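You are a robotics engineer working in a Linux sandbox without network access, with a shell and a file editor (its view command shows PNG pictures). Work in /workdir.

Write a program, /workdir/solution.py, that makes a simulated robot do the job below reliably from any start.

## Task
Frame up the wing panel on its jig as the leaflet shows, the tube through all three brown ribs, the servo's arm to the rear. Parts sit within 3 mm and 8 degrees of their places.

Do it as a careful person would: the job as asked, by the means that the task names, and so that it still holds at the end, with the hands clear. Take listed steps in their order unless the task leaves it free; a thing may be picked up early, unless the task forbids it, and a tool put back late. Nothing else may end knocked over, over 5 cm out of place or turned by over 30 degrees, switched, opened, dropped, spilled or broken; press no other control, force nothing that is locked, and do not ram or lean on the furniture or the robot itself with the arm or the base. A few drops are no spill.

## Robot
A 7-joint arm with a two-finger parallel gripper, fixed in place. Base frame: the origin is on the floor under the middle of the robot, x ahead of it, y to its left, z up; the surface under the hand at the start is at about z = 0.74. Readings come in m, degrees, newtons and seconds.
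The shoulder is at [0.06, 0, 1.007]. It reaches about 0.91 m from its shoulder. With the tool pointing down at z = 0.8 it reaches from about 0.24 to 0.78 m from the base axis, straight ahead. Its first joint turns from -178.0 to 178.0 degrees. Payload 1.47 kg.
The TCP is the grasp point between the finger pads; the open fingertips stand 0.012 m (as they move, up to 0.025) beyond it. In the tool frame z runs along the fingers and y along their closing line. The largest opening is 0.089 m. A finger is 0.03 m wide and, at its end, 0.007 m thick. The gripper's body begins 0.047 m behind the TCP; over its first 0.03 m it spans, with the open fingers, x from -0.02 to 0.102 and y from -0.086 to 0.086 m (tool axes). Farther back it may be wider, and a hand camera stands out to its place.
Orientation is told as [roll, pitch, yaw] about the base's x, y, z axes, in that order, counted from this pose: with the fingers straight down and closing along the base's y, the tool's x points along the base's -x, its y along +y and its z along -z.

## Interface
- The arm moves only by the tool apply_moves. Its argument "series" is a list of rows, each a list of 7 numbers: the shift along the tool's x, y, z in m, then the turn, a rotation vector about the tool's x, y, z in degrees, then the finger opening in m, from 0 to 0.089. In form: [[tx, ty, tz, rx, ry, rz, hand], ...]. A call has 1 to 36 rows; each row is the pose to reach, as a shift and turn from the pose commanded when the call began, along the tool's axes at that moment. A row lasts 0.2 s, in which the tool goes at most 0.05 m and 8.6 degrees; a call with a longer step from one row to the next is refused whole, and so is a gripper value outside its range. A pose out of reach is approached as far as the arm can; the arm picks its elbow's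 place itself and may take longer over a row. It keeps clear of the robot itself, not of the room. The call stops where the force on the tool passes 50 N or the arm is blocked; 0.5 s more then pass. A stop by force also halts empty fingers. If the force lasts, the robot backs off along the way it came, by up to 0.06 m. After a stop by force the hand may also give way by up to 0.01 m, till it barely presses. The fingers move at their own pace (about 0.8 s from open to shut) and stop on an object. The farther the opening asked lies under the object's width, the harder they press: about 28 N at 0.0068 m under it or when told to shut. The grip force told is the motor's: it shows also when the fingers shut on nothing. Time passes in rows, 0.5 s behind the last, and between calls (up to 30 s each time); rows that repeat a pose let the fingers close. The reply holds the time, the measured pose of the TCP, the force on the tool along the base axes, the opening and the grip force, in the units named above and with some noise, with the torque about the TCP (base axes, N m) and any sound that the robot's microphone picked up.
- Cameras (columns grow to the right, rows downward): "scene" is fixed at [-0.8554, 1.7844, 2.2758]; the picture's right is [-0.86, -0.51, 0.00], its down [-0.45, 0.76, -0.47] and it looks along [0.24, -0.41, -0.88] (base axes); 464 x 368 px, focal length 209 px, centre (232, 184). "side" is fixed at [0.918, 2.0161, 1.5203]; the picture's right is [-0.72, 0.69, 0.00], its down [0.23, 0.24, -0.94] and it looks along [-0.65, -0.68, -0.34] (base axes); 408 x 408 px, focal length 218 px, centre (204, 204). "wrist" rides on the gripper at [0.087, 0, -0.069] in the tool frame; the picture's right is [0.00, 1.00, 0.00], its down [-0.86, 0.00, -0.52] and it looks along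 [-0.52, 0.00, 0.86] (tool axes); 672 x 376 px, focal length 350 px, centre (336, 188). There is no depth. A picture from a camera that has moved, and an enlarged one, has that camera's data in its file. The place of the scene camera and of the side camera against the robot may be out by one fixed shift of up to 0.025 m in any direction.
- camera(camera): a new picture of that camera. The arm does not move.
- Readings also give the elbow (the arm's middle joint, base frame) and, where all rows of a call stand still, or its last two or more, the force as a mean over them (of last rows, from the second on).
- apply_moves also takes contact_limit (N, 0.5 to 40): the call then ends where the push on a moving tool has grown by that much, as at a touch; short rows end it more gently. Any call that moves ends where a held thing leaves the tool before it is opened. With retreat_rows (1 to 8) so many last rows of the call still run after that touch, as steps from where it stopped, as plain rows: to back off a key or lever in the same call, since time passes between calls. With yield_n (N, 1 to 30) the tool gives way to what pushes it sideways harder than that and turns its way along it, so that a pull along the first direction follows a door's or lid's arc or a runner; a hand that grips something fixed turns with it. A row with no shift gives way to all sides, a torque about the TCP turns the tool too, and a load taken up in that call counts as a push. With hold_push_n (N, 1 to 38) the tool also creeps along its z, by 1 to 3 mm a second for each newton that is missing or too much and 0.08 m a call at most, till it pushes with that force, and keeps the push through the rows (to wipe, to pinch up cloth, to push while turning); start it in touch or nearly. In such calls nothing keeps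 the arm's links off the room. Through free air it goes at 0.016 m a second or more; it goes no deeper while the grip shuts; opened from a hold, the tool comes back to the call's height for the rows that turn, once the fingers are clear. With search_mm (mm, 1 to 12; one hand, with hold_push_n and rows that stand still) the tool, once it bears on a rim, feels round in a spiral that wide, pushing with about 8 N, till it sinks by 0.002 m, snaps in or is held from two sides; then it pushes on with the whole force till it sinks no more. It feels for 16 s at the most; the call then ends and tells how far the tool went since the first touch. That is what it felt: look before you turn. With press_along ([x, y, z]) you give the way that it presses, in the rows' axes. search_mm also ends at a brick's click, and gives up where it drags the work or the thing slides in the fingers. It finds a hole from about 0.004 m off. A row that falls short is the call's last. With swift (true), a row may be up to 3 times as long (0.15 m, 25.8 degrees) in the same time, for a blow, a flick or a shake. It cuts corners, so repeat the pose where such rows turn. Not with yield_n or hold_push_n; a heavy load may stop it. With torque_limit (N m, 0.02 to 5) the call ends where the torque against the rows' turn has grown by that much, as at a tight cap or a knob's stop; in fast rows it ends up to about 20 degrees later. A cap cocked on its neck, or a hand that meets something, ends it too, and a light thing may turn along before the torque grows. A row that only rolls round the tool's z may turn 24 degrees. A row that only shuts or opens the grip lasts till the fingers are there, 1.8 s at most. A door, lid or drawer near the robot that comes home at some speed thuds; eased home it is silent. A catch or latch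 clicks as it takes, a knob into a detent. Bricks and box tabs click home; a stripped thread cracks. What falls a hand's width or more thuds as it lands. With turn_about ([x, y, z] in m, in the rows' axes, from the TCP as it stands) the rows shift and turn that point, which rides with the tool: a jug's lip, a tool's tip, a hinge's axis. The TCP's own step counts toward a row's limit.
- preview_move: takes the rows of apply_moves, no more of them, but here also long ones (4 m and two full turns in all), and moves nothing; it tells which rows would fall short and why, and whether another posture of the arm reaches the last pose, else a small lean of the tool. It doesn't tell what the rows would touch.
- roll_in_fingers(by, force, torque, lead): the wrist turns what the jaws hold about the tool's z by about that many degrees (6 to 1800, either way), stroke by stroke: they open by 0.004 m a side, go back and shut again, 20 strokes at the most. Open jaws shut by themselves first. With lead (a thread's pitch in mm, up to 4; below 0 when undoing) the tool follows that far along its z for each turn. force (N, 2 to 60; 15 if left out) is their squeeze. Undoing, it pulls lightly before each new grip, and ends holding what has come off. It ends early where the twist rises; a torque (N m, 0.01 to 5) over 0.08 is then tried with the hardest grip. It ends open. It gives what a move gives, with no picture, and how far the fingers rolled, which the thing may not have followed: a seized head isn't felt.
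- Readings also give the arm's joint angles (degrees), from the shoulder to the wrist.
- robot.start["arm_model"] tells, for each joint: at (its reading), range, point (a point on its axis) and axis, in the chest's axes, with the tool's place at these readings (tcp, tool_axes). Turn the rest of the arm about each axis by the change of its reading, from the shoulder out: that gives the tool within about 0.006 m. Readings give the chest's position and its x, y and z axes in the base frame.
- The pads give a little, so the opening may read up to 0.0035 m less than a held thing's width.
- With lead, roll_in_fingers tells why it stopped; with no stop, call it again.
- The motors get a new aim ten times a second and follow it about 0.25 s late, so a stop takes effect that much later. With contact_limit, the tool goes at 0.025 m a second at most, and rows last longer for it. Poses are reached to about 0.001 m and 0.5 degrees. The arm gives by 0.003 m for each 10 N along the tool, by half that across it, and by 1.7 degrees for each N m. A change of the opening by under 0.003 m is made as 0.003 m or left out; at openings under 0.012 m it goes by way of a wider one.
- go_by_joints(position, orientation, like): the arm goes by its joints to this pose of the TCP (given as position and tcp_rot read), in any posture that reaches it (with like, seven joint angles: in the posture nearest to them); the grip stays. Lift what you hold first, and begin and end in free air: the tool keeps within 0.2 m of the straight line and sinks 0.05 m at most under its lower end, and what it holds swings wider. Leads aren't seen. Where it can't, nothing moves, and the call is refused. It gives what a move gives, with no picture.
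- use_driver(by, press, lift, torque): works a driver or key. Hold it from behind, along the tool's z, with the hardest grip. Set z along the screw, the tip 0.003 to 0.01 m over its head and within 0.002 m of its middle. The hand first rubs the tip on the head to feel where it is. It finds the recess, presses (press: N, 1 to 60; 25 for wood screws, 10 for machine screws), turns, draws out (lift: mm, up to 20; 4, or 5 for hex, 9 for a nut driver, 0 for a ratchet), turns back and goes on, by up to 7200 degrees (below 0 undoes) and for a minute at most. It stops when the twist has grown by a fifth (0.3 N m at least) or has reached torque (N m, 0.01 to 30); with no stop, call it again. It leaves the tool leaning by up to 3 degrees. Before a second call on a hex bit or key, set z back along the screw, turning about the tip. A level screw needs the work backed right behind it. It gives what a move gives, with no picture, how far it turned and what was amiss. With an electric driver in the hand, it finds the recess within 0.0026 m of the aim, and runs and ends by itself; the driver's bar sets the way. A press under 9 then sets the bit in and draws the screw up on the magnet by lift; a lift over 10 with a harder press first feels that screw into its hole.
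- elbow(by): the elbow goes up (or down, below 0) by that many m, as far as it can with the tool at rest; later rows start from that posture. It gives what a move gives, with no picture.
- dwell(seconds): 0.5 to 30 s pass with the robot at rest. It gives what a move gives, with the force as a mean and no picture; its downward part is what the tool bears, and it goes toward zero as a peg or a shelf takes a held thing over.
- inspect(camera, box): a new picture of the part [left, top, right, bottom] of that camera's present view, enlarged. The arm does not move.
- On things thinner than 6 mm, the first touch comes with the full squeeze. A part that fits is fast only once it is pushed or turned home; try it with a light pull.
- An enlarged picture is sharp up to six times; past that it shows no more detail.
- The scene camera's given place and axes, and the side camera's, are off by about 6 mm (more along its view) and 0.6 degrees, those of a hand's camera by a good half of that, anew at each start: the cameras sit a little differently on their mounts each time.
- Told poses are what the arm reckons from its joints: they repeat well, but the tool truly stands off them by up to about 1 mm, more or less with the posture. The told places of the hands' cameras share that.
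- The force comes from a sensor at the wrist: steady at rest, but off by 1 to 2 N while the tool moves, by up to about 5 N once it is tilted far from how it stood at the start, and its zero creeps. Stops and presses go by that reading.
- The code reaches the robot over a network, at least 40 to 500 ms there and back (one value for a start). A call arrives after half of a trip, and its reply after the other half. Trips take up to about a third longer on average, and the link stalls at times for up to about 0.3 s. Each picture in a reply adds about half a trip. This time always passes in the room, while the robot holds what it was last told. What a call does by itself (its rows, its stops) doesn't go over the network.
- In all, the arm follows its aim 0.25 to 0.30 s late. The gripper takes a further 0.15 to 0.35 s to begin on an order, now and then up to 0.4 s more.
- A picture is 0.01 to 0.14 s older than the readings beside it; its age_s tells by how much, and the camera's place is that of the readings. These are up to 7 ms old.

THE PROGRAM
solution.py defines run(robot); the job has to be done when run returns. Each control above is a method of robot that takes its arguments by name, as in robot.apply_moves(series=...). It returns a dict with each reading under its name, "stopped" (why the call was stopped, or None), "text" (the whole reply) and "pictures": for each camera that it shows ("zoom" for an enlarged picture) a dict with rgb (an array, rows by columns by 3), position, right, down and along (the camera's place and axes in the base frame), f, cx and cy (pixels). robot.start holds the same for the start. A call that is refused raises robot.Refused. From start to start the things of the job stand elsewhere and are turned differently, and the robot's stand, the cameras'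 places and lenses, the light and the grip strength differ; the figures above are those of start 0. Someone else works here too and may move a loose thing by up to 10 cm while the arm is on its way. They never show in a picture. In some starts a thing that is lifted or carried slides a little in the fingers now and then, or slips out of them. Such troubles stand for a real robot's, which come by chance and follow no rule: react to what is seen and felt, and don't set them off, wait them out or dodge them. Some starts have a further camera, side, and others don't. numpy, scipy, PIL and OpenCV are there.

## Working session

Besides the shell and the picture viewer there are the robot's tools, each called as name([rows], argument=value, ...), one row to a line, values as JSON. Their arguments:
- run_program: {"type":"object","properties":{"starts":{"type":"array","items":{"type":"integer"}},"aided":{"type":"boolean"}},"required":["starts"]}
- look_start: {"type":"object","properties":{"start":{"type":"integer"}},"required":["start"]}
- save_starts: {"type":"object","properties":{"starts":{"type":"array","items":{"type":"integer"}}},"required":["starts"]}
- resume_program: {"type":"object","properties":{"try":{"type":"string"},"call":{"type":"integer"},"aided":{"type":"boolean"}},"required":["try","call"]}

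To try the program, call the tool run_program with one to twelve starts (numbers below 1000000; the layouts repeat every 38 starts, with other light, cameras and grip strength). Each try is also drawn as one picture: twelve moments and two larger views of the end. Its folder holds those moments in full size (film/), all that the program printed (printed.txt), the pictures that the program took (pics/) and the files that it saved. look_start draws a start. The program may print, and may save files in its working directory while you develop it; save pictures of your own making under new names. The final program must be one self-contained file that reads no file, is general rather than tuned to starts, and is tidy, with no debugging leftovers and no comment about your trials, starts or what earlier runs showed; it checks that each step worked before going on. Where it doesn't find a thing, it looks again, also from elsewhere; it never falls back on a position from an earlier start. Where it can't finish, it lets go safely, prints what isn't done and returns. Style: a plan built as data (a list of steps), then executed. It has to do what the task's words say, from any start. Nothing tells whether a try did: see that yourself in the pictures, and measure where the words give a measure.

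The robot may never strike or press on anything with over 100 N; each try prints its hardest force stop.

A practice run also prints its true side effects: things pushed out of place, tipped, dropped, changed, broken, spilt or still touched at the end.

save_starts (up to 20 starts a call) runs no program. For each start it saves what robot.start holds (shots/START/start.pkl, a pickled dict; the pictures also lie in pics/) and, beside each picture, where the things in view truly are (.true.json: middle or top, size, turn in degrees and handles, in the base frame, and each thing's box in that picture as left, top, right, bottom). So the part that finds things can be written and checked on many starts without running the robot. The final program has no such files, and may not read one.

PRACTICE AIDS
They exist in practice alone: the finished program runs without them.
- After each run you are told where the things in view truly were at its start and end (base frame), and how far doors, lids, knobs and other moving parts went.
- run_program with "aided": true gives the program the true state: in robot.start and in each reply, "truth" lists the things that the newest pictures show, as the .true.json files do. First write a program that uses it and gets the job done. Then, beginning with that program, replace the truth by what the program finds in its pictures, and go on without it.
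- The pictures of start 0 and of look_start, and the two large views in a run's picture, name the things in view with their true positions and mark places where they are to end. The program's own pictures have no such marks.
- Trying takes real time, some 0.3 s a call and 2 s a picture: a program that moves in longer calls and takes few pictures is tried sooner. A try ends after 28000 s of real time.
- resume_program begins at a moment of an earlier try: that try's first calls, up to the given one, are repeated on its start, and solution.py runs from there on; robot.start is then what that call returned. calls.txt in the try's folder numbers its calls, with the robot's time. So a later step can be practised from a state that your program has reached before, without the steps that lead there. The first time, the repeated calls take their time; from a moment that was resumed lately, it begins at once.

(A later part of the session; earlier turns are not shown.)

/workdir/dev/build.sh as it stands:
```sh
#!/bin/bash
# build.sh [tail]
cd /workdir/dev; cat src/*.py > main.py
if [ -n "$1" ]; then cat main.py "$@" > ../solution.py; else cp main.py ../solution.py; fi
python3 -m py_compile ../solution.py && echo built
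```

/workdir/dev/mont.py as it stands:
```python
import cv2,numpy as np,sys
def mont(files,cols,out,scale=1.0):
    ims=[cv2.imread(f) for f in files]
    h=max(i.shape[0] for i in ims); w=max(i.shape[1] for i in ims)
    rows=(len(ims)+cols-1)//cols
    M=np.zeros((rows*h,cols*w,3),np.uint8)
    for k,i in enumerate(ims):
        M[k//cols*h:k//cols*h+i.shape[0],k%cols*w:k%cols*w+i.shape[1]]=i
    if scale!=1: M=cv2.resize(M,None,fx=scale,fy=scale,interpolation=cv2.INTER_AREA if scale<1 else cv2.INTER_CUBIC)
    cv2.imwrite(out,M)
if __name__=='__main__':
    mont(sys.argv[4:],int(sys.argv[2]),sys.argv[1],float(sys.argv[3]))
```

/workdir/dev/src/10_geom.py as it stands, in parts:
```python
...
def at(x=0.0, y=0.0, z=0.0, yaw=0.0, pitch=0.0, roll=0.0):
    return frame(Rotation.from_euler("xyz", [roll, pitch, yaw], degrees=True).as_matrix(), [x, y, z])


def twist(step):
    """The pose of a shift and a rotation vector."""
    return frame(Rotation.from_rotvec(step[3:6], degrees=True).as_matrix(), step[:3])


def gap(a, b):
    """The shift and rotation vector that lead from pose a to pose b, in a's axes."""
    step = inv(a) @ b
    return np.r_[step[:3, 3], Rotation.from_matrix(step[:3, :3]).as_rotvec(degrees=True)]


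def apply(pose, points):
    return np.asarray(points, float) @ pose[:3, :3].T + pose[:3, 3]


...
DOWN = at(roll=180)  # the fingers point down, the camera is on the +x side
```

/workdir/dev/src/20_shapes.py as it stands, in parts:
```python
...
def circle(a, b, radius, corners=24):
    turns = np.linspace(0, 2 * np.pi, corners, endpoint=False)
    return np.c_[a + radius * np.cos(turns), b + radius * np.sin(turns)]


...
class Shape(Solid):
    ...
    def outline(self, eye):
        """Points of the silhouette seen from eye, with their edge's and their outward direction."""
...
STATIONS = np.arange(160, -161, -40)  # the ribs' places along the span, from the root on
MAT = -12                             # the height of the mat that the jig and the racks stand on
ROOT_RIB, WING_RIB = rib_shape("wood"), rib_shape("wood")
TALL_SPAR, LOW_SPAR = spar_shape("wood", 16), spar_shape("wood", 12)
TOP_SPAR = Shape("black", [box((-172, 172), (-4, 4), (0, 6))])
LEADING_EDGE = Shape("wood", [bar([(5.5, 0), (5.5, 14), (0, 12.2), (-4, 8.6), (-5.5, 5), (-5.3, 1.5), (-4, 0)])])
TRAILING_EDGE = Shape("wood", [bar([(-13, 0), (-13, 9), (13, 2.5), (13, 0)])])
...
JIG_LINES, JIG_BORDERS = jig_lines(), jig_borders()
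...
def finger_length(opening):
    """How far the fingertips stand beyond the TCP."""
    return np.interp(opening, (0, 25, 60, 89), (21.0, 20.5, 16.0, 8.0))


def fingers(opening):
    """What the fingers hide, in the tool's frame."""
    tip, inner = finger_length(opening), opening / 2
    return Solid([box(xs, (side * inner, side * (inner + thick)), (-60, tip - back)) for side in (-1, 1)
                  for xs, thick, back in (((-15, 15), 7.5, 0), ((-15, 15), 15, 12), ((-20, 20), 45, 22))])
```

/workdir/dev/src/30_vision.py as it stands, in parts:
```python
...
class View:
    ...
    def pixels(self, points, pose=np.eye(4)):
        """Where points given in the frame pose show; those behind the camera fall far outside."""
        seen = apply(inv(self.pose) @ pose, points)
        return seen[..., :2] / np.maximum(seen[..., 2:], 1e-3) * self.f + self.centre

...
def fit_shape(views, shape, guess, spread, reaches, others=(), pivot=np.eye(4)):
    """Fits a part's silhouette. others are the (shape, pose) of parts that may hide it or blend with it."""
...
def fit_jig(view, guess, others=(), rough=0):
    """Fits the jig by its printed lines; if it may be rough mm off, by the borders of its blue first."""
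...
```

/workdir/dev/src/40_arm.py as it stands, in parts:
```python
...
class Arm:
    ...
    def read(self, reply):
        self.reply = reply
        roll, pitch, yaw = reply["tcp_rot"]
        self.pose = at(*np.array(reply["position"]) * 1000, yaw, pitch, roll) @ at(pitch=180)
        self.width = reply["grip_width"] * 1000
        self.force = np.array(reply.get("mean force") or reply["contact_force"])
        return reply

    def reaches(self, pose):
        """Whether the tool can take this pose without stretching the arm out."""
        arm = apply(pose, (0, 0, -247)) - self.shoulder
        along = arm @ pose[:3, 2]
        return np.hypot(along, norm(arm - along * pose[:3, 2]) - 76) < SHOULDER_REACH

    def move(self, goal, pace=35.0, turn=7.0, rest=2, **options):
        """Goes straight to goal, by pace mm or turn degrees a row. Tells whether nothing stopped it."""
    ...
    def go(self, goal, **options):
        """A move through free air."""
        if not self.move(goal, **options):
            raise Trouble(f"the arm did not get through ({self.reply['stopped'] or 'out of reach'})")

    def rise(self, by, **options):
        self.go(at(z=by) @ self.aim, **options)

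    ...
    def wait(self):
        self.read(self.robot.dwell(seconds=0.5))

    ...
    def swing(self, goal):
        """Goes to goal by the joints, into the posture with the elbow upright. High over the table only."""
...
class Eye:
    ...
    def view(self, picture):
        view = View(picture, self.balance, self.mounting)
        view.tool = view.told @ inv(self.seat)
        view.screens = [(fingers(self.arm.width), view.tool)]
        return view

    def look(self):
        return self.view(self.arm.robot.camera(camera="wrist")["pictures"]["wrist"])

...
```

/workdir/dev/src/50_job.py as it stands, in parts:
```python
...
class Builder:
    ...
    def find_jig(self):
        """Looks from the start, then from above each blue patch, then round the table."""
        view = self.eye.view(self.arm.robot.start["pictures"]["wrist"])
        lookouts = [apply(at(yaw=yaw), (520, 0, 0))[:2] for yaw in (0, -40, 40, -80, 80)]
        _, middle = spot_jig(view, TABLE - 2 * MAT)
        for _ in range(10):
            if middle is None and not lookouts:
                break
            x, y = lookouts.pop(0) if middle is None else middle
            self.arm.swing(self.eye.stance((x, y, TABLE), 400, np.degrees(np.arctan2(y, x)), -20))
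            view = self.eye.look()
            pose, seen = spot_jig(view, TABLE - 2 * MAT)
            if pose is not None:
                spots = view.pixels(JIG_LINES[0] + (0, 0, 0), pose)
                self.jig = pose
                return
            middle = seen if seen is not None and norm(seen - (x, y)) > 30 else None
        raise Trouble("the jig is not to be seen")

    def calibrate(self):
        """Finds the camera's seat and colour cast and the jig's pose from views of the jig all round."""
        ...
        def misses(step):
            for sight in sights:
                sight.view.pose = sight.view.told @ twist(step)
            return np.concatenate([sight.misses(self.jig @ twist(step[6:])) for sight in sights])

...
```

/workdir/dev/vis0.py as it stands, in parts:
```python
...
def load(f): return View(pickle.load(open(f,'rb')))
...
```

```bash
cd /workdir; cat > dev/b1.py <<'E'
import json,glob,numpy as np,pickle
kit=('spar','rib','tube','strip','jig','board')
off={'tall slotted spar':(-20,-226),'low slotted spar':(-20,-260),'carbon top spar':(-20,-294),'leading edge strip':(-20,-328),'trailing edge strip':(-20,-374),'carbon joiner tube':(-150,110),'wing jig':(0,0),'green kit board':(-20,0)}
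for s in range(38):
    T={}
    for f in glob.glob(f'shots/{s}/pics/*.true.json'):
        for t in json.load(open(f))['things']:
            T[(t['name'],tuple(t['centre']))]=t
    a=np.radians(-45 if s==16 else 0);R=np.array([[np.cos(a),np.sin(a)],[-np.sin(a),np.cos(a)]])
    J=[np.array(t['centre'][:2])*1000-R.T@off[t['name']] for t in T.values() if t['name'] in off]
    if not J: print(s,'no jig',set(t['name'] for t in T.values()));continue
    J=J[0]
    out=[]
    for t in T.values():
        if any(k in t['name'] for k in kit): continue
        p=R@(np.array(t['centre'][:2])*1000-J)
        out.append(f"{t['name']}({p[0]:.0f},{p[1]:.0f},h{t['foot_top_z'][1]*1000-761:.0f}"+(f",y{t['yaw']:.0f}" if 'servo' in t['name'] else f",s{max(t['size'][:2])*1000:.0f}")+")")
    print(s,J.round(),' '.join(out))
E
python3 dev/b1.py
```

```text
0 [520. -90.] sunscreen(-155,625,h61,s40)
1 [ 620. -140.] servo mount(-155,-39,h8,y0) wing servo(-200,-51,h18,y170)
2 [670. -90.] servo mount(-194,-61,h8,y-78) wing servo(-171,-148,h18,y28)
3 [670. -40.] servo mount(-197,-74,h8,y-92) wing servo(-172,-183,h18,y-103)
4 [620. -90.] servo mount(-166,-72,h8,y-138) wing servo(-164,-191,h18,y-3)
5 [620. -90.] servo mount(-198,-26,h8,y-63) wing servo(-195,178,h18,y120)
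6 [ 570. -140.] servo mount(-189,-80,h8,y-170) wing servo(-155,-174,h18,y-111)
7 [670. -40.] servo mount(-158,-60,h8,y-15) wing servo(-141,-175,h18,y-153)
8 [620. -90.] servo mount(-164,-69,h8,y-139) wing servo(-159,-157,h18,y46)
9 [570.  10.] servo mount(-188,27,h8,y2)
10 [570.  60.] servo mount(-155,-39,h8,y0) wing servo(-152,-130,h18,y-90)
11 [ 570. -140.] servo mount(-181,-148,h8,y126) wing servo(-194,45,h18,y113)
12 [620.  10.] servo mount(-166,-52,h8,y-5) wing servo(-178,-157,h18,y-50)
13 [620. -40.] servo mount(-198,57,h8,y-170)
14 [670. -40.] servo mount(-198,88,h8,y-156) wing servo(-126,-101,h18,y10)
15 [620. -40.] servo mount(-192,-20,h8,y-175)
16 [ 481. -396.] 
17 [670. -90.] servo mount(-158,-96,h8,y37) wing servo(-133,-167,h18,y74)
18 [670. -90.] servo mount(-203,-52,h16,y155) wing servo(-162,-182,h18,y-128)
19 [670. -40.] servo mount(-191,18,h8,y8) wing servo(-152,-183,h18,y-46)
20 [620. -40.] servo mount(-207,22,h13,y-176) wing servo(-144,-163,h18,y-136)
21 [570. -40.] servo mount(-163,-69,h8,y149) wing servo(-149,-157,h18,y107)
22 [570. -90.] sunscreen(-155,625,h61,s40) field tray(-25,670,h9,s170)
23 [670. -90.] servo mount(-192,-37,h8,y-80) wing servo(-136,-138,h18,y135)
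24 [670. -40.] servo mount(-190,-12,h8,y-121) wing servo(-191,-137,h18,y-141)
25 [570. -40.] servo mount(-197,134,h8,y21)
26 [570. -40.] sunscreen(-155,625,h61,s40)
27 [570. -90.] sunscreen(-155,625,h61,s40)
28 [570. -90.] servo mount(-172,-152,h8,y-153)
29 [ 670. -140.] servo mount(-155,-39,h8,y0) wing servo(-188,-193,h18,y130)
30 [520. -40.] servo mount(-158,-13,h8,y-147) wing servo(-180,-157,h18,y-136)
31 [620. -90.] servo mount(-200,72,h8,y-157) wing servo(-165,-101,h18,y-135)
32 [ 670. -140.] servo mount(-157,-3,h8,y91) wing servo(-186,-191,h18,y-147)
33 [570. -40.] servo mount(-190,-87,h8,y127) wing servo(-201,-171,h18,y50)
34 [620. -90.] servo mount(-172,-88,h8,y2) wing servo(-150,-173,h18,y-176)
35 [620.  10.] servo mount(-207,3,h14,y-158) wing servo(-195,86,h18,y-20)
36 [620.  10.] servo mount(-198,-17,h8,y27) wing servo(-147,-154,h18,y29)
37 [620. -90.] servo mount(-152,-84,h8,y-71) wing servo(-173,-172,h18,y62)
```

```bash
cd /workdir; python3 - <<'E'
import re
p='dev/src/20_shapes.py';s=open(p).read()
s=s.replace("np.interp(opening, (0, 25, 60, 89), (21.0, 20.5, 16.0, 8.0))","np.interp(opening, (0, 12, 26, 40, 60, 89), (23.7, 24.65, 24.8, 23.7, 20.65, 11.8))")
s=s.replace("((-15, 15), 15, 12), ((-20, 20), 45, 22))","((-15, 15), 15, 12), ((-20, 20), 45, 26))")
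open(p,'w').write(s)
p='dev/src/50_job.py';s=open(p).read()
s=s.replace("                spots = view.pixels(JIG_LINES[0] + (0, 0, 0), pose)\n","")
open(p,'w').write(s)
E
cat > dev/dbg.py <<'E'


import pickle,time
np.set_printoptions(precision=2,suppress=True,linewidth=190)
def sh(T): return gap(np.eye(4),T)
def overlay(name,view,found=None,shapes=()):
    im=np.clip(view.rgb,0,255).astype(np.uint8)[...,::-1].copy();k=2
    im=cv2.resize(im,None,fx=k,fy=k,interpolation=cv2.INTER_CUBIC)
    def dot(p,c):
        for x,y in p:
            if abs(x)<5000 and abs(y)<5000: cv2.circle(im,(int(round((x+.5)*k-.5)),int(round((y+.5)*k-.5))),1,c,-1)
    for shape,pose in shapes:
        pts=shape.outline(apply(inv(pose),view.pose[:3,3]))[0]
        dot(view.pixels(pts,pose),(255,0,255))
    if found:
        for m in found.matches:
            if m.view is view:
                ok=abs(m.misses(found.pose))<.45
                dot(m.spots[ok],(0,255,0));dot(m.spots[~ok],(0,0,255))
    cv2.imwrite(name+'.jpg',im,[1,88])
def truth(reply,name,near):
    best=None
    for t in (reply.get('truth') or []) if not isinstance(reply.get('truth'),dict) else reply['truth'].get('things',[]):
        if name in t['name']:
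            d=norm(np.array(t['centre'])*1000-near)
            if best is None or d<best[0]: best=(d,t)
    return best and best[1]
E
cat > dev/t2.py <<'E'

@dataclass
class Part:
    name: str
    shape: Shape
    home: np.ndarray
    place: np.ndarray
    hold: np.ndarray
    width: float
    opening: float
    entry: float

RIBS=[(-109,227),(56,301),(-109,338),(-109,264),(56,264),(-109,301),(56,338),(-109,375),(56,375)]
PLAN=[Part("tall slotted spar",TALL_SPAR,at(-20,-226,MAT),at(-36,0,0,-90),at(-20,0,3),3,14,10),
      Part("low slotted spar",LOW_SPAR,at(-20,-260,MAT),at(34,0,0,-90),at(-20,0,3),3,14,10)]+[
      Part("root rib" if k<3 else "wing rib",ROOT_RIB if k<3 else WING_RIB,at(*RIBS[k],MAT),at(-4,STATIONS[k],0),at(3,0,8),3,14,17) for k in range(9)]+[
      Part("trailing edge",TRAILING_EDGE,at(-20,-374,-2),at(71,0,0,-90),at(-20,0,-1),26,36,12),
      Part("leading edge",LEADING_EDGE,at(-20,-328,-2),at(-71.5,0,0,-90),at(-20,0,1),11,20,18),
      Part("top spar",TOP_SPAR,at(-20,-294,-2),at(-36,0,19,-90),at(-20,0,-1),8,18,8)]

def run(robot):
    b=Builder(robot);a=b.arm;e=b.eye
    last={}
    for nm in ('camera','inspect'):
        def wrapc(f):
            def g(**k):
                r=f(**k);last['r']=r;return r
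            return g
        setattr(robot,nm,wrapc(getattr(robot,nm)))
    b.find_jig();b.calibrate();print('JIG',sh(b.jig))
    where={k:b.jig@p.home for k,p in enumerate(PLAN)}
    a.swing(b.jig@at(0,0,120)@DOWN)
    def tell(tag,p,pose):
        mid=apply(pose,(p.shape.corners.min(0)+p.shape.corners.max(0))/2)
        t=truth(last['r'],p.name,mid)
        print('  ',tag,'truth-model',t and (np.array(t['centre'])*1000-mid).round(1),t and (t['yaw'],t['tilt']),'w',round(a.width,1),'t',a.reply['time'])
    for k,p in enumerate(PLAN):
        print(k,p.name)
        others=[(PLAN[j].shape,where[j]) for j in where if j!=k]
        pitch=0
        while True:
            grip=p.hold@at(0,0,15*np.sin(np.radians(pitch)),pitch=-pitch)@DOWN@at(z=-finger_length(p.width))
            if a.reaches(at(z=70)@where[k]@grip): break
            pitch+=1
        a.opening=p.opening
        views=[]
        long=p.shape.corners[:,0].max()>100
        if long:
            a.go(at(z=70)@where[k]@at(0,0,0)@grip)
            a.go(at(z=70)@where[k]@at(-110,0,0)@grip)
            views.append(e.look())
        else: a.go(at(z=70)@where[k]@grip)
        a.go(at(z=32)@where[k]@grip)
        views.append(e.look())
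        f=fit_shape(views,p.shape,where[k],(3,3,0.3,0.1,0.1,2),(3,2,1,0.7),others)
        print('   pitch',pitch,'fit',round(f.share,2),f.count,gap(where[k],f.pose))
        for i,v in enumerate(views): overlay(f'p{k}_{i}',v,f,[(p.shape,f.pose)])
        tell('src',p,f.pose)
        goal=f.pose@grip
        a.go(at(z=10)@goal,pace=10)
        err=gap(a.pose,a.aim)
        ok=a.move(goal@twist(err),pace=3,contact_limit=6.0)
        print('   down',ok,gap(goal,a.pose))
        a.grip(0);a.wait()
        held=inv(a.pose)@f.pose
        print('   held',gap(inv(grip),held),a.width,a.reply['gripper_force'])
        held=inv(grip)@at(*gap(inv(grip),held)[:3]*(1,0,1),pitch=gap(inv(grip),held)[4])
        a.rise(15,pace=5,rest=0);a.rise(55)
        v=e.look();tell('lift',p,a.pose@held)
        a.go(at(z=60)@b.jig@p.place@inv(held))
        a.go(at(z=p.entry+3)@b.jig@p.place@inv(held),pace=10)
        v=e.look();tell('hover',p,a.pose@held)
        J=fit_jig(v,b.jig,others+[(p.shape,a.pose@held)])
        h=fit_shape([v],p.shape,v.tool@held,(3,0.5,0.3,0.1,0.1,1),(2,1,0.7),others)
        print('   jig',round(J.share,2),J.count,gap(b.jig,J.pose),'inhand',round(h.share,2),h.count,gap(v.tool@held,h.pose))
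        overlay(f'h{k}',v,h,[(p.shape,h.pose)])
        goal=J.pose@p.place@inv(held)
        err=gap(a.pose,a.aim)
        ok=a.move(at(z=-2)@goal@twist(err),pace=1.0,contact_limit=3.0,rest=0)
        f1=a.force;a.wait()
        print('   seat',ok,gap(J.pose@p.place,a.pose@held),f1,a.force)
        a.grip(p.opening)
        a.rise(20,pace=5,rest=0);a.rise(50)
        where[k]=J.pose@p.place
        v=e.look();tell('end',p,where[k])
E
dev/build.sh dbg.py t2.py
```

```text
built
```

run_program(starts=[0], aided=true)

```text
start 0: the program ran to its end; ended at 421 s after 302 calls; force stops 0; side effects: none; picture: runs/011_start0/film.png
truly, at the start (base frame, m): tall slotted spar middle [0.5, -0.316, 0.757], turned 0.0 degrees; root rib middle [0.411, 0.248, 0.761], turned -90.0 degrees; root rib middle [0.576, 0.211, 0.761], turned -90.0 degrees; root rib middle [0.411, 0.137, 0.761], turned -90.0 degrees; wing rib middle [0.411, 0.285, 0.761], turned -90.0 degrees; wing rib middle [0.411, 0.211, 0.761], turned -90.0 degrees; wing rib middle [0.411, 0.174, 0.761], turned -90.0 degrees; wing rib middle [0.576, 0.285, 0.761], turned -90.0 degrees; wing rib middle [0.576, 0.248, 0.761], turned -90.0 degrees; wing rib middle [0.576, 0.174, 0.761], turned -90.0 degrees; carbon joiner tube middle [0.37, 0.02, 0.761], turned -90.0 degrees; carbon top spar middle [0.5, -0.384, 0.762], turned 0.0 degrees; leading edge strip middle [0.5, -0.418, 0.766], turned 0.0 degrees; trailing edge strip middle [0.5, -0.464, 0.763], turned 0.0 degrees; sunscreen middle [0.365, 0.535, 0.781], turned -100.0 degrees; wing jig middle [0.52, -0.09, 0.759], turned -90.0 degrees
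truly, at the end (base frame, m): tall slotted spar middle [0.484, -0.091, 0.773], turned -90.0 degrees; low slotted spar middle [0.554, -0.09, 0.767], turned -90.0 degrees; root rib middle [0.516, -0.011, 0.775], turned -90.0 degrees; root rib middle [0.516, 0.029, 0.774], turned -90.0 degrees; root rib middle [0.516, 0.069, 0.773], turned -90.0 degrees; wing rib middle [0.516, -0.211, 0.778], turned -89.0 degrees; wing rib middle [0.516, -0.131, 0.777], turned -89.0 degrees; wing rib middle [0.516, -0.051, 0.775], turned -89.0 degrees; wing rib middle [0.517, -0.251, 0.779], turned -89.0 degrees; wing rib middle [0.516, -0.091, 0.776], turned -90.0 degrees; carbon joiner tube middle [0.37, 0.02, 0.761], turned -90.0 degrees; servo mount middle [0.335, -0.135, 0.759], turned -105.0 degrees; carbon top spar middle [0.484, -0.091, 0.789], turned -90.0 degrees; leading edge strip middle [0.448, -0.09, 0.768], turned -90.0 degrees; trailing edge strip middle [0.5, -0.457, 0.763], turned 0.0 degrees; wing jig middle [0.52, -0.09, 0.759], turned -90.0 degrees
 6.6] (-90.0, 2) w 14.1 t 301.9
10 wing rib
   pitch 0 fit 0.35 56 [ 1.3  -1.11  0.25  0.01  0.03 -0.14]
   src truth-model [ 1.8  1.5 -0.8] (-90.0, 0) w 14.1 t 307.4
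   down True [ 0.68  0.44 -0.19  0.36 -0.09  0.14]
   held [-0.14 -0.88  0.01 -0.56 -0.09  0.14] 2.9 24.9
   lift truth-model [ 1.7 -0.2 -0.5] (-90.0, 1) w 3.2 t 316.1
   hover truth-model [ 2.2 -0.3  0.1] (-89.0, 0) w 3.2 t 322.4
   jig 0.98 48 [-0.77 -0.23  0.13 -0.   -0.04  0.02] inhand 0.49 40 [ 0.87 -0.53  0.2   0.01  0.01  0.5 ]
   seat False [ 0.56 -0.04  7.92  0.08 -0.23  0.3 ] [ 0.  -0.4  0.9] [ 0.67 -0.16  0.84]
   end truth-model [ 2.2 -0.1  7.6] (-90.0, 1) w 14.1 t 331.2
11 trailing edge
   pitch 0 fit 0.3 76 [ 0.46  0.14  2.22  0.15  0.22 -0.31]
   src truth-model [-1.   0.6 -3.8] (0.0, 0) w 36.0 t 337.5
   down True [-0.61  0.07 -0.05  0.33  0.2  -0.13]
   held [-0.36  2.25 -6.09  0.07  0.4  -0.13] 0.0 23.3
   lift truth-model [ -0.5   7.9 -67.8] (0.0, 0) w 0.0 t 346.0
   hover truth-model [ -90.4 -366.4  -18. ] (0.0, 0) w 0.0 t 351.7
   jig 0.94 15 [-0.11  0.    0.15 -0.    0.   -0.02] inhand 0.51 28 [ 0.03 -1.15 -0.05  0.   -0.    0.05]
   seat True [ 0.01 -0.53 -2.21 -0.02  0.07 -0.26] [-0.1 -0.3  0.3] [-0.26 -0.31  0.25]
   end truth-model [ -89.6 -366.7   -3.2] (0.0, 0) w 36.0 t 361.2
12 leading edge
   pitch 0 fit 0.25 65 [-0.09  0.4   0.61 -0.11  0.02  0.19]
   src truth-model [-0.2  0.3 -1.7] (0.0, 0) w 20.0 t 368.7
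   down True [ 0.15 -0.43 -0.03 -0.21  0.2  -0.43]
   held [ 0.46  0.01  0.    0.21  0.2  -0.43] 10.9 28.0
   lift truth-model [-0.   0.  -1.7] (1.0, 1) w 10.9 t 377.3
   hover truth-model [-0.1 -0.2 -1.6] (-90.0, 0) w 10.9 t 382.8
   jig 0.0 0 [ 0.  0. -0.  0. -0. -0.] inhand 0.9 60 [ 0.01 -0.2   0.25 -0.03 -0.02  0.22]
   seat False [-0.26  0.11  4.08  0.48 -0.12 -0.18] [0.4 0.2 0.9] [1.53 0.41 0.26]
   end truth-model [ 0.8  1.  -0.7] (-90.0, 0) w 19.5 t 392.6
13 top spar
   pitch 0 fit 0.94 241 [-0.04  0.39 -0.44 -0.   -0.07 -0.07]
   src truth-model [-0.1  0.4 -0.6] (0.0, 0) w 16.8 t 400.1
   down True [-1.   -0.21  0.5   0.08  0.21 -0.19]
   held [ 0.91 -0.31  0.43 -0.08  0.21 -0.19] 8.0 28.5
   lift truth-model [-0.3  0.3 -0.5] (0.0, 0) w 8.0 t 408.6
   hover truth-model [-0.1  0.3 -0.4] (-89.0, 0) w 8.0 t 414.3
   jig 0.0 0 [ 0.  0. -0.  0. -0. -0.] inhand 0.74 57 [ 0.05 -0.26 -0.13  0.    0.    0.29]
   seat False [ 0.9   0.31 10.22 -0.22  0.08 -0.08] [-0.6 -0.4  1.7] [-0.48 -0.41  1.61]
   end truth-model [ 1.3 -0.2  5.4] (-90.0, 41) w 17.9 t 421.1
```

```bash
cd /workdir; head -90 runs/011_start0/printed.txt; ls runs/011_start0
```

```text
JIG [518.7  -90.66 761.6   -0.08   0.08   0.28]
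0 tall slotted spar
   pitch 0 fit 0.37 337 [ 0.23  0.99  0.43 -0.31  0.08 -0.18]
   src truth-model [-0.  -0.3 -1.4] (0.0, 0) w 14.4 t 39.9
   down True [ 0.21  0.67 -0.35  0.08  0.35 -0.3 ]
   held [-0.33  0.47 -0.44 -0.08  0.25 -0.2 ] 2.9 25.2
   lift truth-model [-0.6 -0.4 -1.5] (0.0, 0) w 2.9 t 48.8
   hover truth-model [-0.1 -0.2 -1.4] (-90.0, 0) w 2.9 t 54.5
   jig 1.0 229 [ 0.08  0.34  0.03 -0.    0.    0.03] inhand 0.89 245 [ 2.25 -0.42  0.23 -0.03 -0.01  0.38]
   seat False [ 0.57 -0.31  9.91 -0.12  0.13  0.19] [-0.1 -0.3  0.2] [-0.11 -0.19  0.21]
   end truth-model [ 0.2 -0.5  3.3] (-90.0, 2) w 14.1 t 61.7
1 low slotted spar
   pitch 0 fit 0.43 405 [ 0.27 -0.47 -0.04 -0.2  -0.01 -0.04]
   src truth-model [-0.2  1.2 -0.9] (0.0, 0) w 14.1 t 69.1
   down True [ 0.54  0.01 -0.01 -0.03  0.07  0.24]
   held [-0.57 -0.44  0.06 -0.07  0.07  0.24] 2.9 25.3
   lift truth-model [ 0.1 -0.6 -0.9] (0.0, 1) w 2.9 t 77.6
   hover truth-model [-0.3 -0.5 -0.5] (-90.0, 1) w 2.9 t 83.3
   jig 0.98 184 [ 0.16  0.03 -0.1   0.02  0.    0.01] inhand 0.89 233 [ 3.2  -0.37  0.35 -0.03 -0.02  0.31]
   seat False [ 0.57 -0.33  9.84  0.18 -0.07  0.01] [-0.3 -0.2  0.9] [-0.25 -0.23  0.79]
   end truth-model [-0.9 -0.5  8.5] (-90.0, 0) w 14.1 t 90.5
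2 root rib
   pitch 0 fit 0.51 84 [ 0.79  0.21 -0.1  -0.04 -0.02 -0.26]
   src truth-model [ 1.6  1.  -0.8] (-90.0, 0) w 14.1 t 95.7
   down True [-0.19  0.67 -0.32 -0.08 -0.04  0.02]
   held [ 0.22 -0.24 -0.62 -0.02 -0.04  0.02] 2.9 25.1
   lift truth-model [ 2.  -0.2 -0.8] (-90.0, 0) w 2.9 t 104.3
   hover truth-model [1.9 0.3 0.2] (-90.0, 0) w 2.9 t 108.0
   jig 0.82 106 [ 0.83  0.13 -0.12  0.07 -0.04 -0.04] inhand 0.8 59 [ 0.25 -0.42  0.07 -0.01  0.    0.4 ]
   seat False [-0.5  -0.07 11.3  -0.19  0.02 -0.24] [-0.6 -0.3  0.7] [-0.45 -0.13  0.42]
   end truth-model [ 0.1 -0.5  7. ] (-90.0, 7) w 14.1 t 116.1
3 root rib
   pitch 0 fit 0.53 82 [ 0.83 -0.35 -0.13  0.01 -0.02 -0.35]
   src truth-model [ 1.9  0.7 -0.5] (-90.0, 0) w 14.1 t 119.6
   down True [ 0.33  0.38 -0.36 -0.04  0.05  0.13]
   held [-0.39 -0.28  0.02 -0.46 -0.25  0.03] 3.2 25.2
   lift truth-model [ 1.7 -0.  -0.1] (-90.0, 1) w 2.9 t 128.3
   hover truth-model [ 1.4 -0.1 -0.2] (-90.0, 0) w 2.9 t 132.4
   jig 0.8 144 [ 0.68 -0.21 -0.09  0.05 -0.08  0.01] inhand 0.83 60 [ 0.05 -0.48  0.05 -0.    0.    0.42]
   seat False [-0.18 -0.38 11.46  0.13  0.16  0.01] [-0.2 -0.3  0.5] [-0.33 -0.37  0.36]
   end truth-model [-0.8 -0.1  7.1] (-89.0, 7) w 14.1 t 140.7
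4 root rib
   pitch 0 fit 0.51 79 [ 1.37  0.41 -0.26 -0.01 -0.04 -0.32]
   src truth-model [ 1.6  0.8 -0.5] (-90.0, 0) w 14.1 t 144.6
   down True [ 0.88  0.05 -0.43  0.28  0.04  0.16]
   held [-0.9  -0.22 -0.43 -0.28  0.04  0.16] 2.9 25.1
   lift truth-model [ 2.1  0.  -0. ] (-90.0, 0) w 2.9 t 153.2
   hover truth-model [1.6 0.4 0.3] (-90.0, 0) w 2.9 t 157.9
   jig 0.8 176 [ 0.59  0.17 -0.03  0.06 -0.1   0.02] inhand 0.84 59 [ 0.32 -0.4   0.04 -0.    0.    0.49]
   seat False [-0.13  0.33  8.6   0.12  0.16  0.1 ] [ 0.6 -0.3  0.5] [ 0.14 -0.36  0.28]
   end truth-model [1.1 0.5 5. ] (-90.0, 5) w 14.1 t 166.9
5 wing rib
   pitch 0 fit 0.41 68 [ 1.13 -0.08  0.27 -0.02  0.04 -0.06]
   src truth-model [ 1.5  1.3 -1.2] (-90.0, 0) w 14.1 t 170.8
   down True [-0.79  0.38 -0.2  -0.    0.11 -0.08]
   held [ 0.52 -0.53  0.01 -0.2   0.11  0.12] 2.9 25.0
   lift truth-model [ 2.   0.3 -0.6] (-90.0, 0) w 3.2 t 179.2
   hover truth-model [ 1.5 -0.1 -0.7] (-90.0, 0) w 3.2 t 183.7
   jig 0.99 190 [ 0.37 -0.05  0.09  0.07 -0.05  0.01] inhand 0.49 35 [ 0.83  0.19  0.24 -0.    0.02 -0.2 ]
   seat False [ 0.33  0.51  9.06  0.   -0.41 -0.09] [ 0.6 -0.1  0.2] [ 1.55 -0.42  0.89]
   end truth-model [ 1.1 -0.3  4.8] (-89.0, 5) w 14.1 t 192.5
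6 wing rib
   pitch 0 fit 0.36 57 [ 0.7  -0.82  0.21  0.    0.03 -0.11]
   src truth-model [ 1.9  1.2 -0.9] (-90.0, 0) w 14.1 t 196.4
   down True [-0.15 -0.17 -0.78  0.18 -0.09 -0.03]
   held [ 0.31 -0.73 -0.88 -0.28 -0.09  0.07] 2.9 24.8
   lift truth-model [1.7 0.4 0.2] (-90.0, 0) w 3.2 t 205.1
   hover truth-model [1.9 0.1 0. ] (-90.0, 0) w 3.2 t 209.6
   jig 0.97 181 [ 0.24  0.08 -0.21  0.1  -0.06  0.03] inhand 0.45 35 [ 1.18 -0.32  0.4  -0.    0.03  0.38]
   seat False [ 0.1  -0.35  8.9   0.08 -0.01 -0.11] [ 1.  -0.1  0.8] [1.2  0.18 0.93]
   end truth-model [ 1.1 -0.4  6.1] (-90.0, 4) w 14.1 t 219.0
7 wing rib
   pitch 0 fit 0.42 70 [ 1.07 -0.04  0.15 -0.03  0.02  0.02]
   src truth-model [ 1.7  1.2 -1. ] (-90.0, 0) w 14.1 t 223.5
   down True [ 0.16  0.53 -0.37  0.11  0.1   0.2 ]
   held [ 0.04 -0.4  -0.47 -0.21 -0.    0.3 ] 2.9 25.1
   lift truth-model [ 1.1 -0.4  0. ] (-90.0, 0) w 3.2 t 232.3
   hover truth-model [ 1.5 -0.5 -0. ] (-90.0, 1) w 3.2 t 237.4
   jig 0.98 162 [-0.16  0.04  0.02  0.08 -0.04  0.01] inhand 0.62 45 [ 0.8   0.04  0.07 -0.   -0.   -0.06]
   seat False [0.63 0.26 8.78 0.3  0.06 0.51] [ 0.6 -0.5  1.1] [1.41 0.01 1.  ]
   end truth-model [1.2 0.6 5.9] (-90.0, 3) w 14.1 t 246.3
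8 wing rib
   pitch 0 fit 0.43 68 [ 1.82 -0.86  0.34  0.01  0.05 -0.12]
   src truth-model [ 1.1  1.2 -0.9] (-90.0, 0) w 14.1 t 251.1
   down True [ 0.08  0.69  0.05 -0.13  0.02  0.26]
   held [ 0.01 -0.46  0.15 -0.07  0.02  0.26] 3.2 24.7
   lift truth-model [ 1.1 -0.2 -0.9] (-90.0, 0) w 3.2 t 259.7
   hover truth-model [ 0.4 -0.  -0. ] (-90.0, 0) w 3.2 t 265.2
   jig 1.0 121 [-0.24  0.21  0.05  0.07 -0.04 -0.02] inhand 0.62 49 [ 0.24 -0.34  0.2   0.01  0.01  0.14]
   seat False [-0.59 -0.64 14.36 -0.2   0.08 -0.36] [-0.2 -0.3  0.7] [-0.14 -0.31  0.33]
calls.txt
film
film.png
h0.jpg
h1.jpg
h10.jpg
h11.jpg
h12.jpg
h13.jpg
h2.jpg
h3.jpg
h4.jpg
h5.jpg
h6.jpg
h7.jpg
h8.jpg
h9.jpg
p0_0.jpg
p0_1.jpg
p10_0.jpg
p11_0.jpg
p11_1.jpg
p12_0.jpg
p12_1.jpg
p13_0.jpg
p13_1.jpg
p1_0.jpg
p1_1.jpg
p2_0.jpg
p3_0.jpg
p4_0.jpg
p5_0.jpg
p6_0.jpg
p7_0.jpg
p8_0.jpg
p9_0.jpg
pics
printed.txt
solution.py
```

View /workdir/runs/011_start0/film.png

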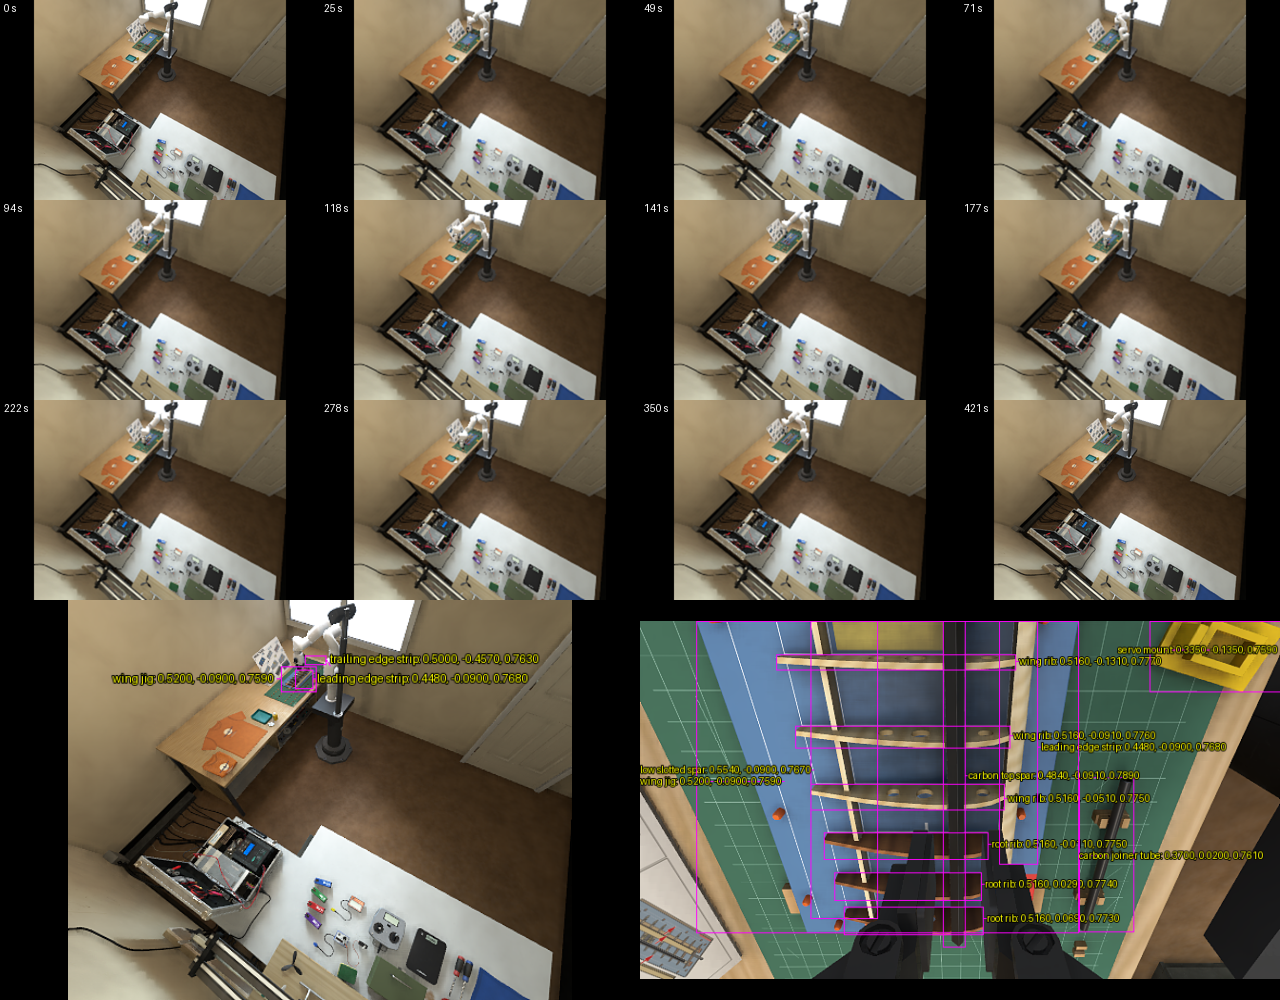

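```bash
cd /workdir; sed -n 30,70p runs/011_start0/calls.txt | cut -c1-260; cd runs/011_start0; python3 ../../dev/mont.py /tmp/m.png 2 0.6 p0_0.jpg p0_1.jpg h0.jpg p2_0.jpg h2.jpg p5_0.jpg h6.jpg p11_1.jpg
```

```text
30 39.9 s apply_moves
31 40.0 s camera
32 41.7 s apply_moves
33 43.5 s apply_moves
34 44.9 s apply_moves
35 45.9 s dwell
36 47.4 s apply_moves
37 48.8 s apply_moves
38 48.8 s camera
39 52.5 s apply_moves
40 54.5 s apply_moves
41 54.5 s camera
42 56.4 s apply_moves
43 57.5 s dwell
44 58.7 s apply_moves
45 60.3 s apply_moves
46 61.7 s apply_moves
47 61.8 s camera
48 65.4 s apply_moves
49 67.2 s apply_moves
50 67.3 s camera
51 69.1 s apply_moves
52 69.2 s camera
53 70.9 s apply_moves
54 72.7 s apply_moves
55 73.9 s apply_moves
56 75.0 s dwell
57 76.2 s apply_moves
58 77.6 s apply_moves
59 77.7 s camera
60 81.3 s apply_moves
61 83.3 s apply_moves
62 83.4 s camera
63 85.4 s apply_moves
64 86.5 s dwell
65 87.7 s apply_moves
66 89.1 s apply_moves
67 90.5 s apply_moves
68 90.6 s camera
69 94.2 s apply_moves
70 95.7 s apply_moves
```

View /tmp/m.png

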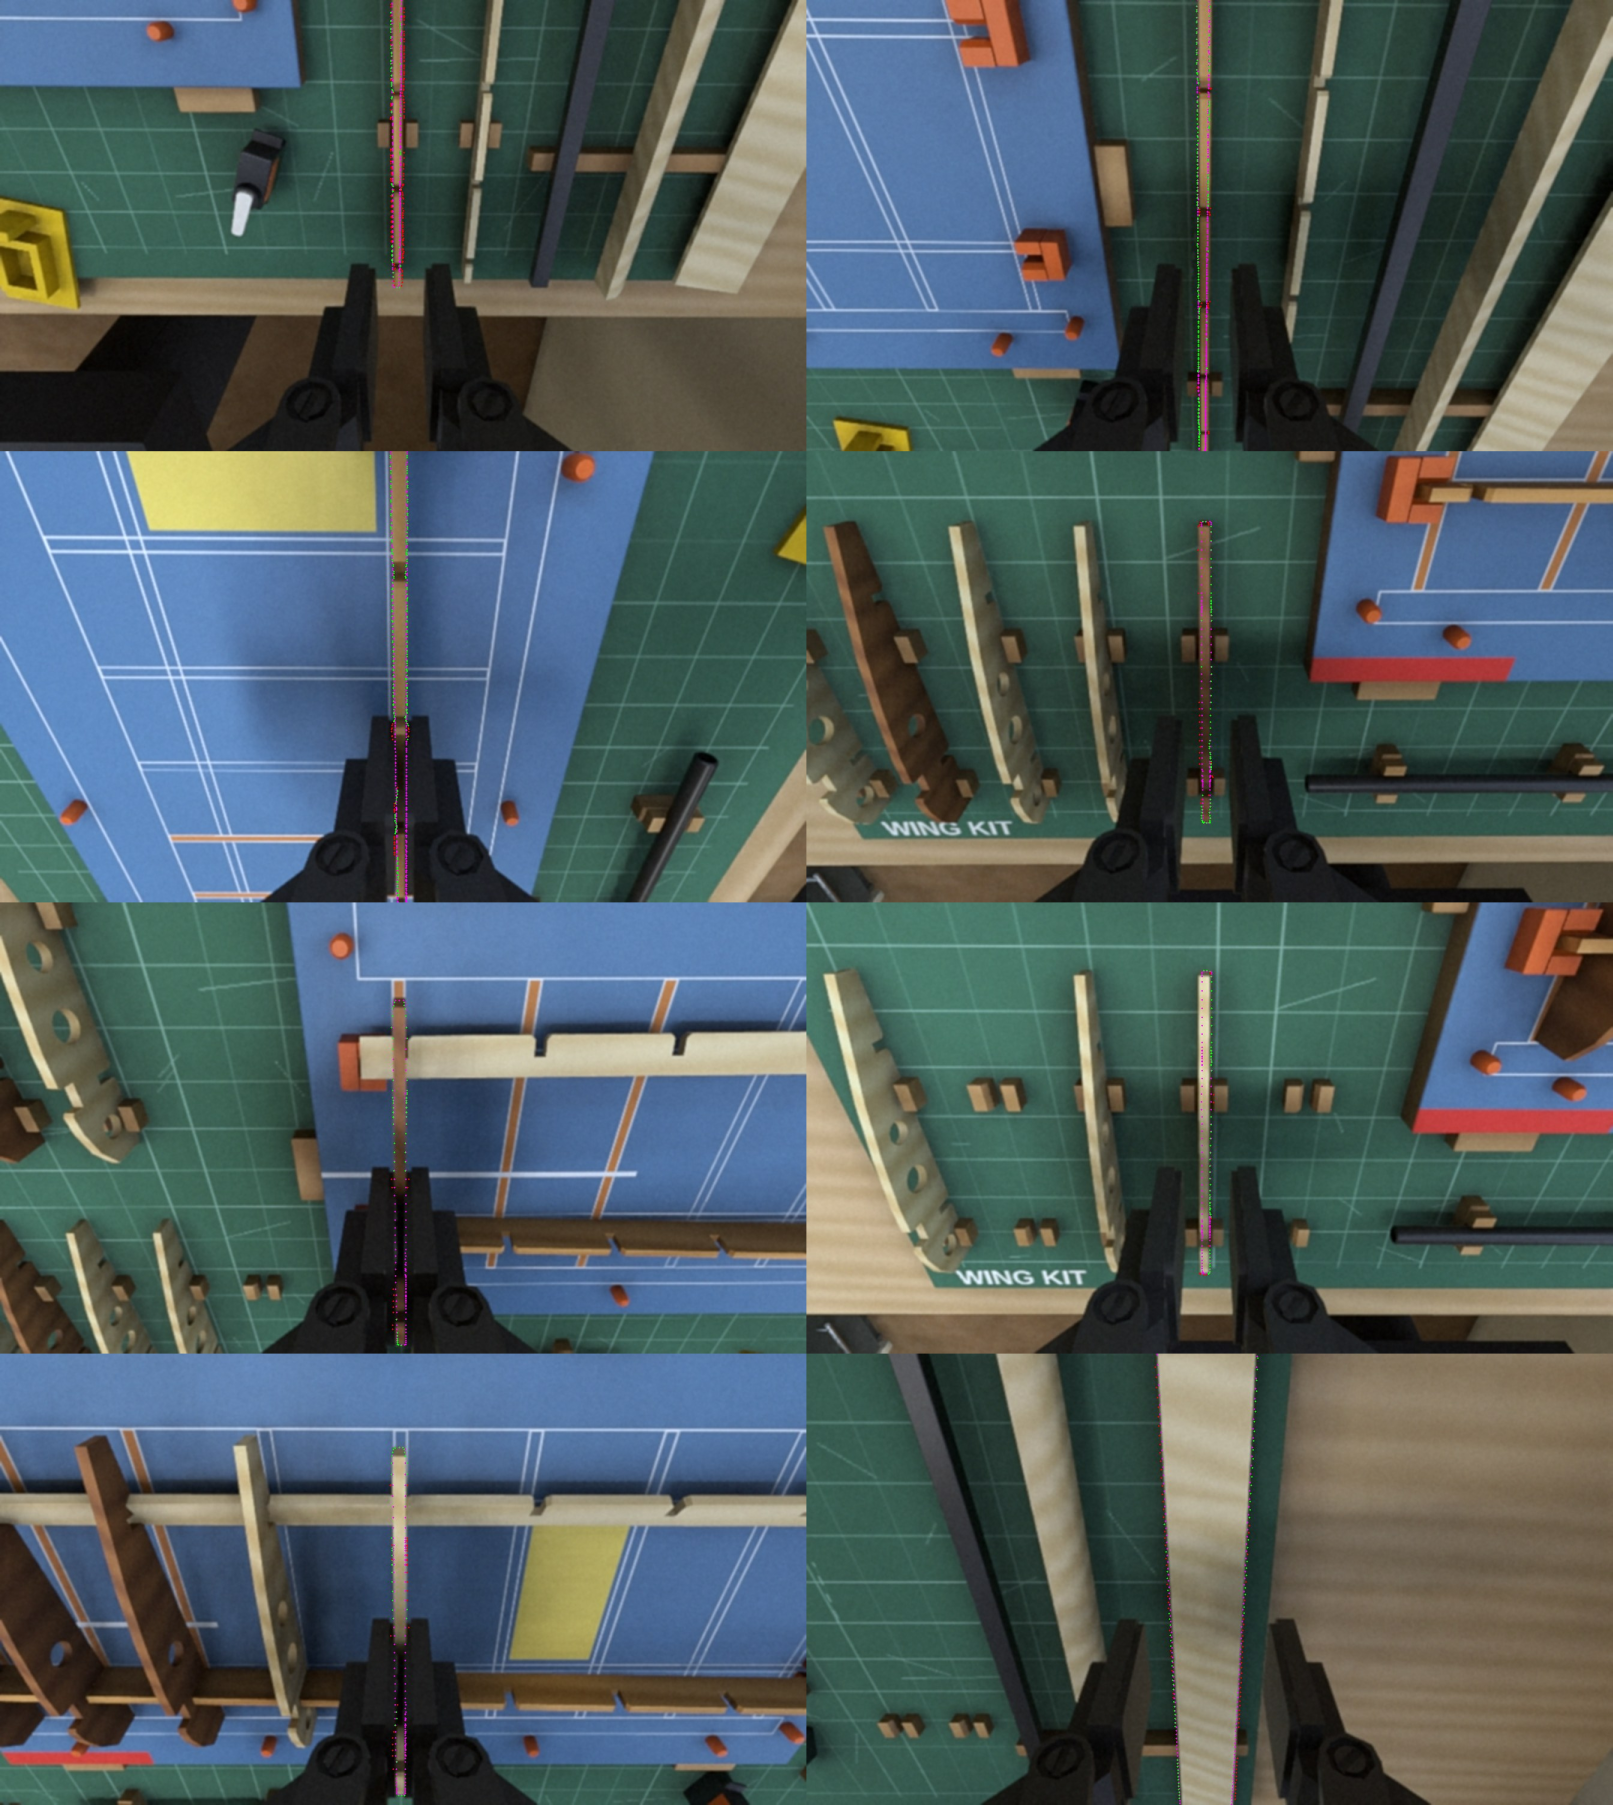

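```bash
cd /workdir; cat runs/011_start0/pics/031_wrist.json; ls runs/011_start0/pics | grep png | tr '\n' ' '; sed -n 1,29p runs/011_start0/calls.txt | tr '\n' ';'
```

```text
000_scene.png 000_side.png 000_wrist.png 003_wrist.png 007_wrist.png 010_wrist.png 014_wrist.png 018_wrist.png 021_wrist.png 025_wrist.png 028_wrist.png 035_wrist.png 037_wrist.png 046_wrist.png 050_wrist.png 057_wrist.png 061_wrist.png 063_wrist.png 072_wrist.png 076_wrist.png 083_wrist.png 087_wrist.png 095_wrist.png 099_wrist.png 106_wrist.png 110_wrist.png 118_wrist.png 122_wrist.png 129_wrist.png 132_wrist.png 140_wrist.png 144_wrist.png 151_wrist.png 154_wrist.png 162_wrist.png 165_wrist.png 172_wrist.png 175_wrist.png 183_wrist.png 187_wrist.png 193_wrist.png 197_wrist.png 204_wrist.png 208_wrist.png 214_wrist.png 218_wrist.png 225_wrist.png 229_wrist.png 235_wrist.png 239_wrist.png 246_wrist.png 249_wrist.png 256_wrist.png 259_wrist.png 267_wrist.png 270_wrist.png 277_wrist.png 280_wrist.png 282_wrist.png 289_wrist.png 293_wrist.png 299_wrist.png 302_wrist.png 305_wrist.png 312_wrist.png 315_wrist.png 322_wrist.png 325_wrist.png 327_wrist.png 334_wrist.png 338_wrist.png 344_wrist.png 1 3.6 s go_by_joints;2 4.6 s dwell;3 4.8 s camera;4 6.4 s go_by_joints;5 7.4 s dwell;6 7.5 s camera;7 10.0 s go_by_joints;8 11.1 s dwell;9 11.2 s camera;10 13.2 s go_by_joints;11 14.3 s dwell;12 14.3 s camera;13 17.6 s go_by_joints;14 18.6 s dwell;15 18.7 s camera;16 20.4 s go_by_joints;17 21.4 s dwell;18 21.5 s camera;19 25.3 s go_by_joints;20 26.3 s dwell;21 26.4 s camera;22 28.2 s go_by_joints;23 29.3 s dwell;24 29.3 s camera;25 32.7 s go_by_joints;26 33.8 s dwell;27 36.2 s apply_moves;28 38.0 s apply_moves;29 38.0 s camera;cat: runs/011_start0/pics/031_wrist.json: No such file or directory
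```

```bash
cd /workdir; cat runs/011_start0/pics/035_wrist.json; df -h /workdir | tail -1; nproc; free -g | head -2
```

```text
{"position": [0.4556, -0.3174, 0.9166], "right": [0.0077, -1.0, -0.0011], "down": [-0.8552, -0.0072, 0.5182], "along": [-0.5182, -0.0031, -0.8553], "f": 349.9, "cx": 336.0, "cy": 188.0, "age_s": 0.023}/dev/vda        252G  1.8G   80G   3% /
2
               total        used        free      shared  buff/cache   available
Mem:               3           0           3           0           0           3
```

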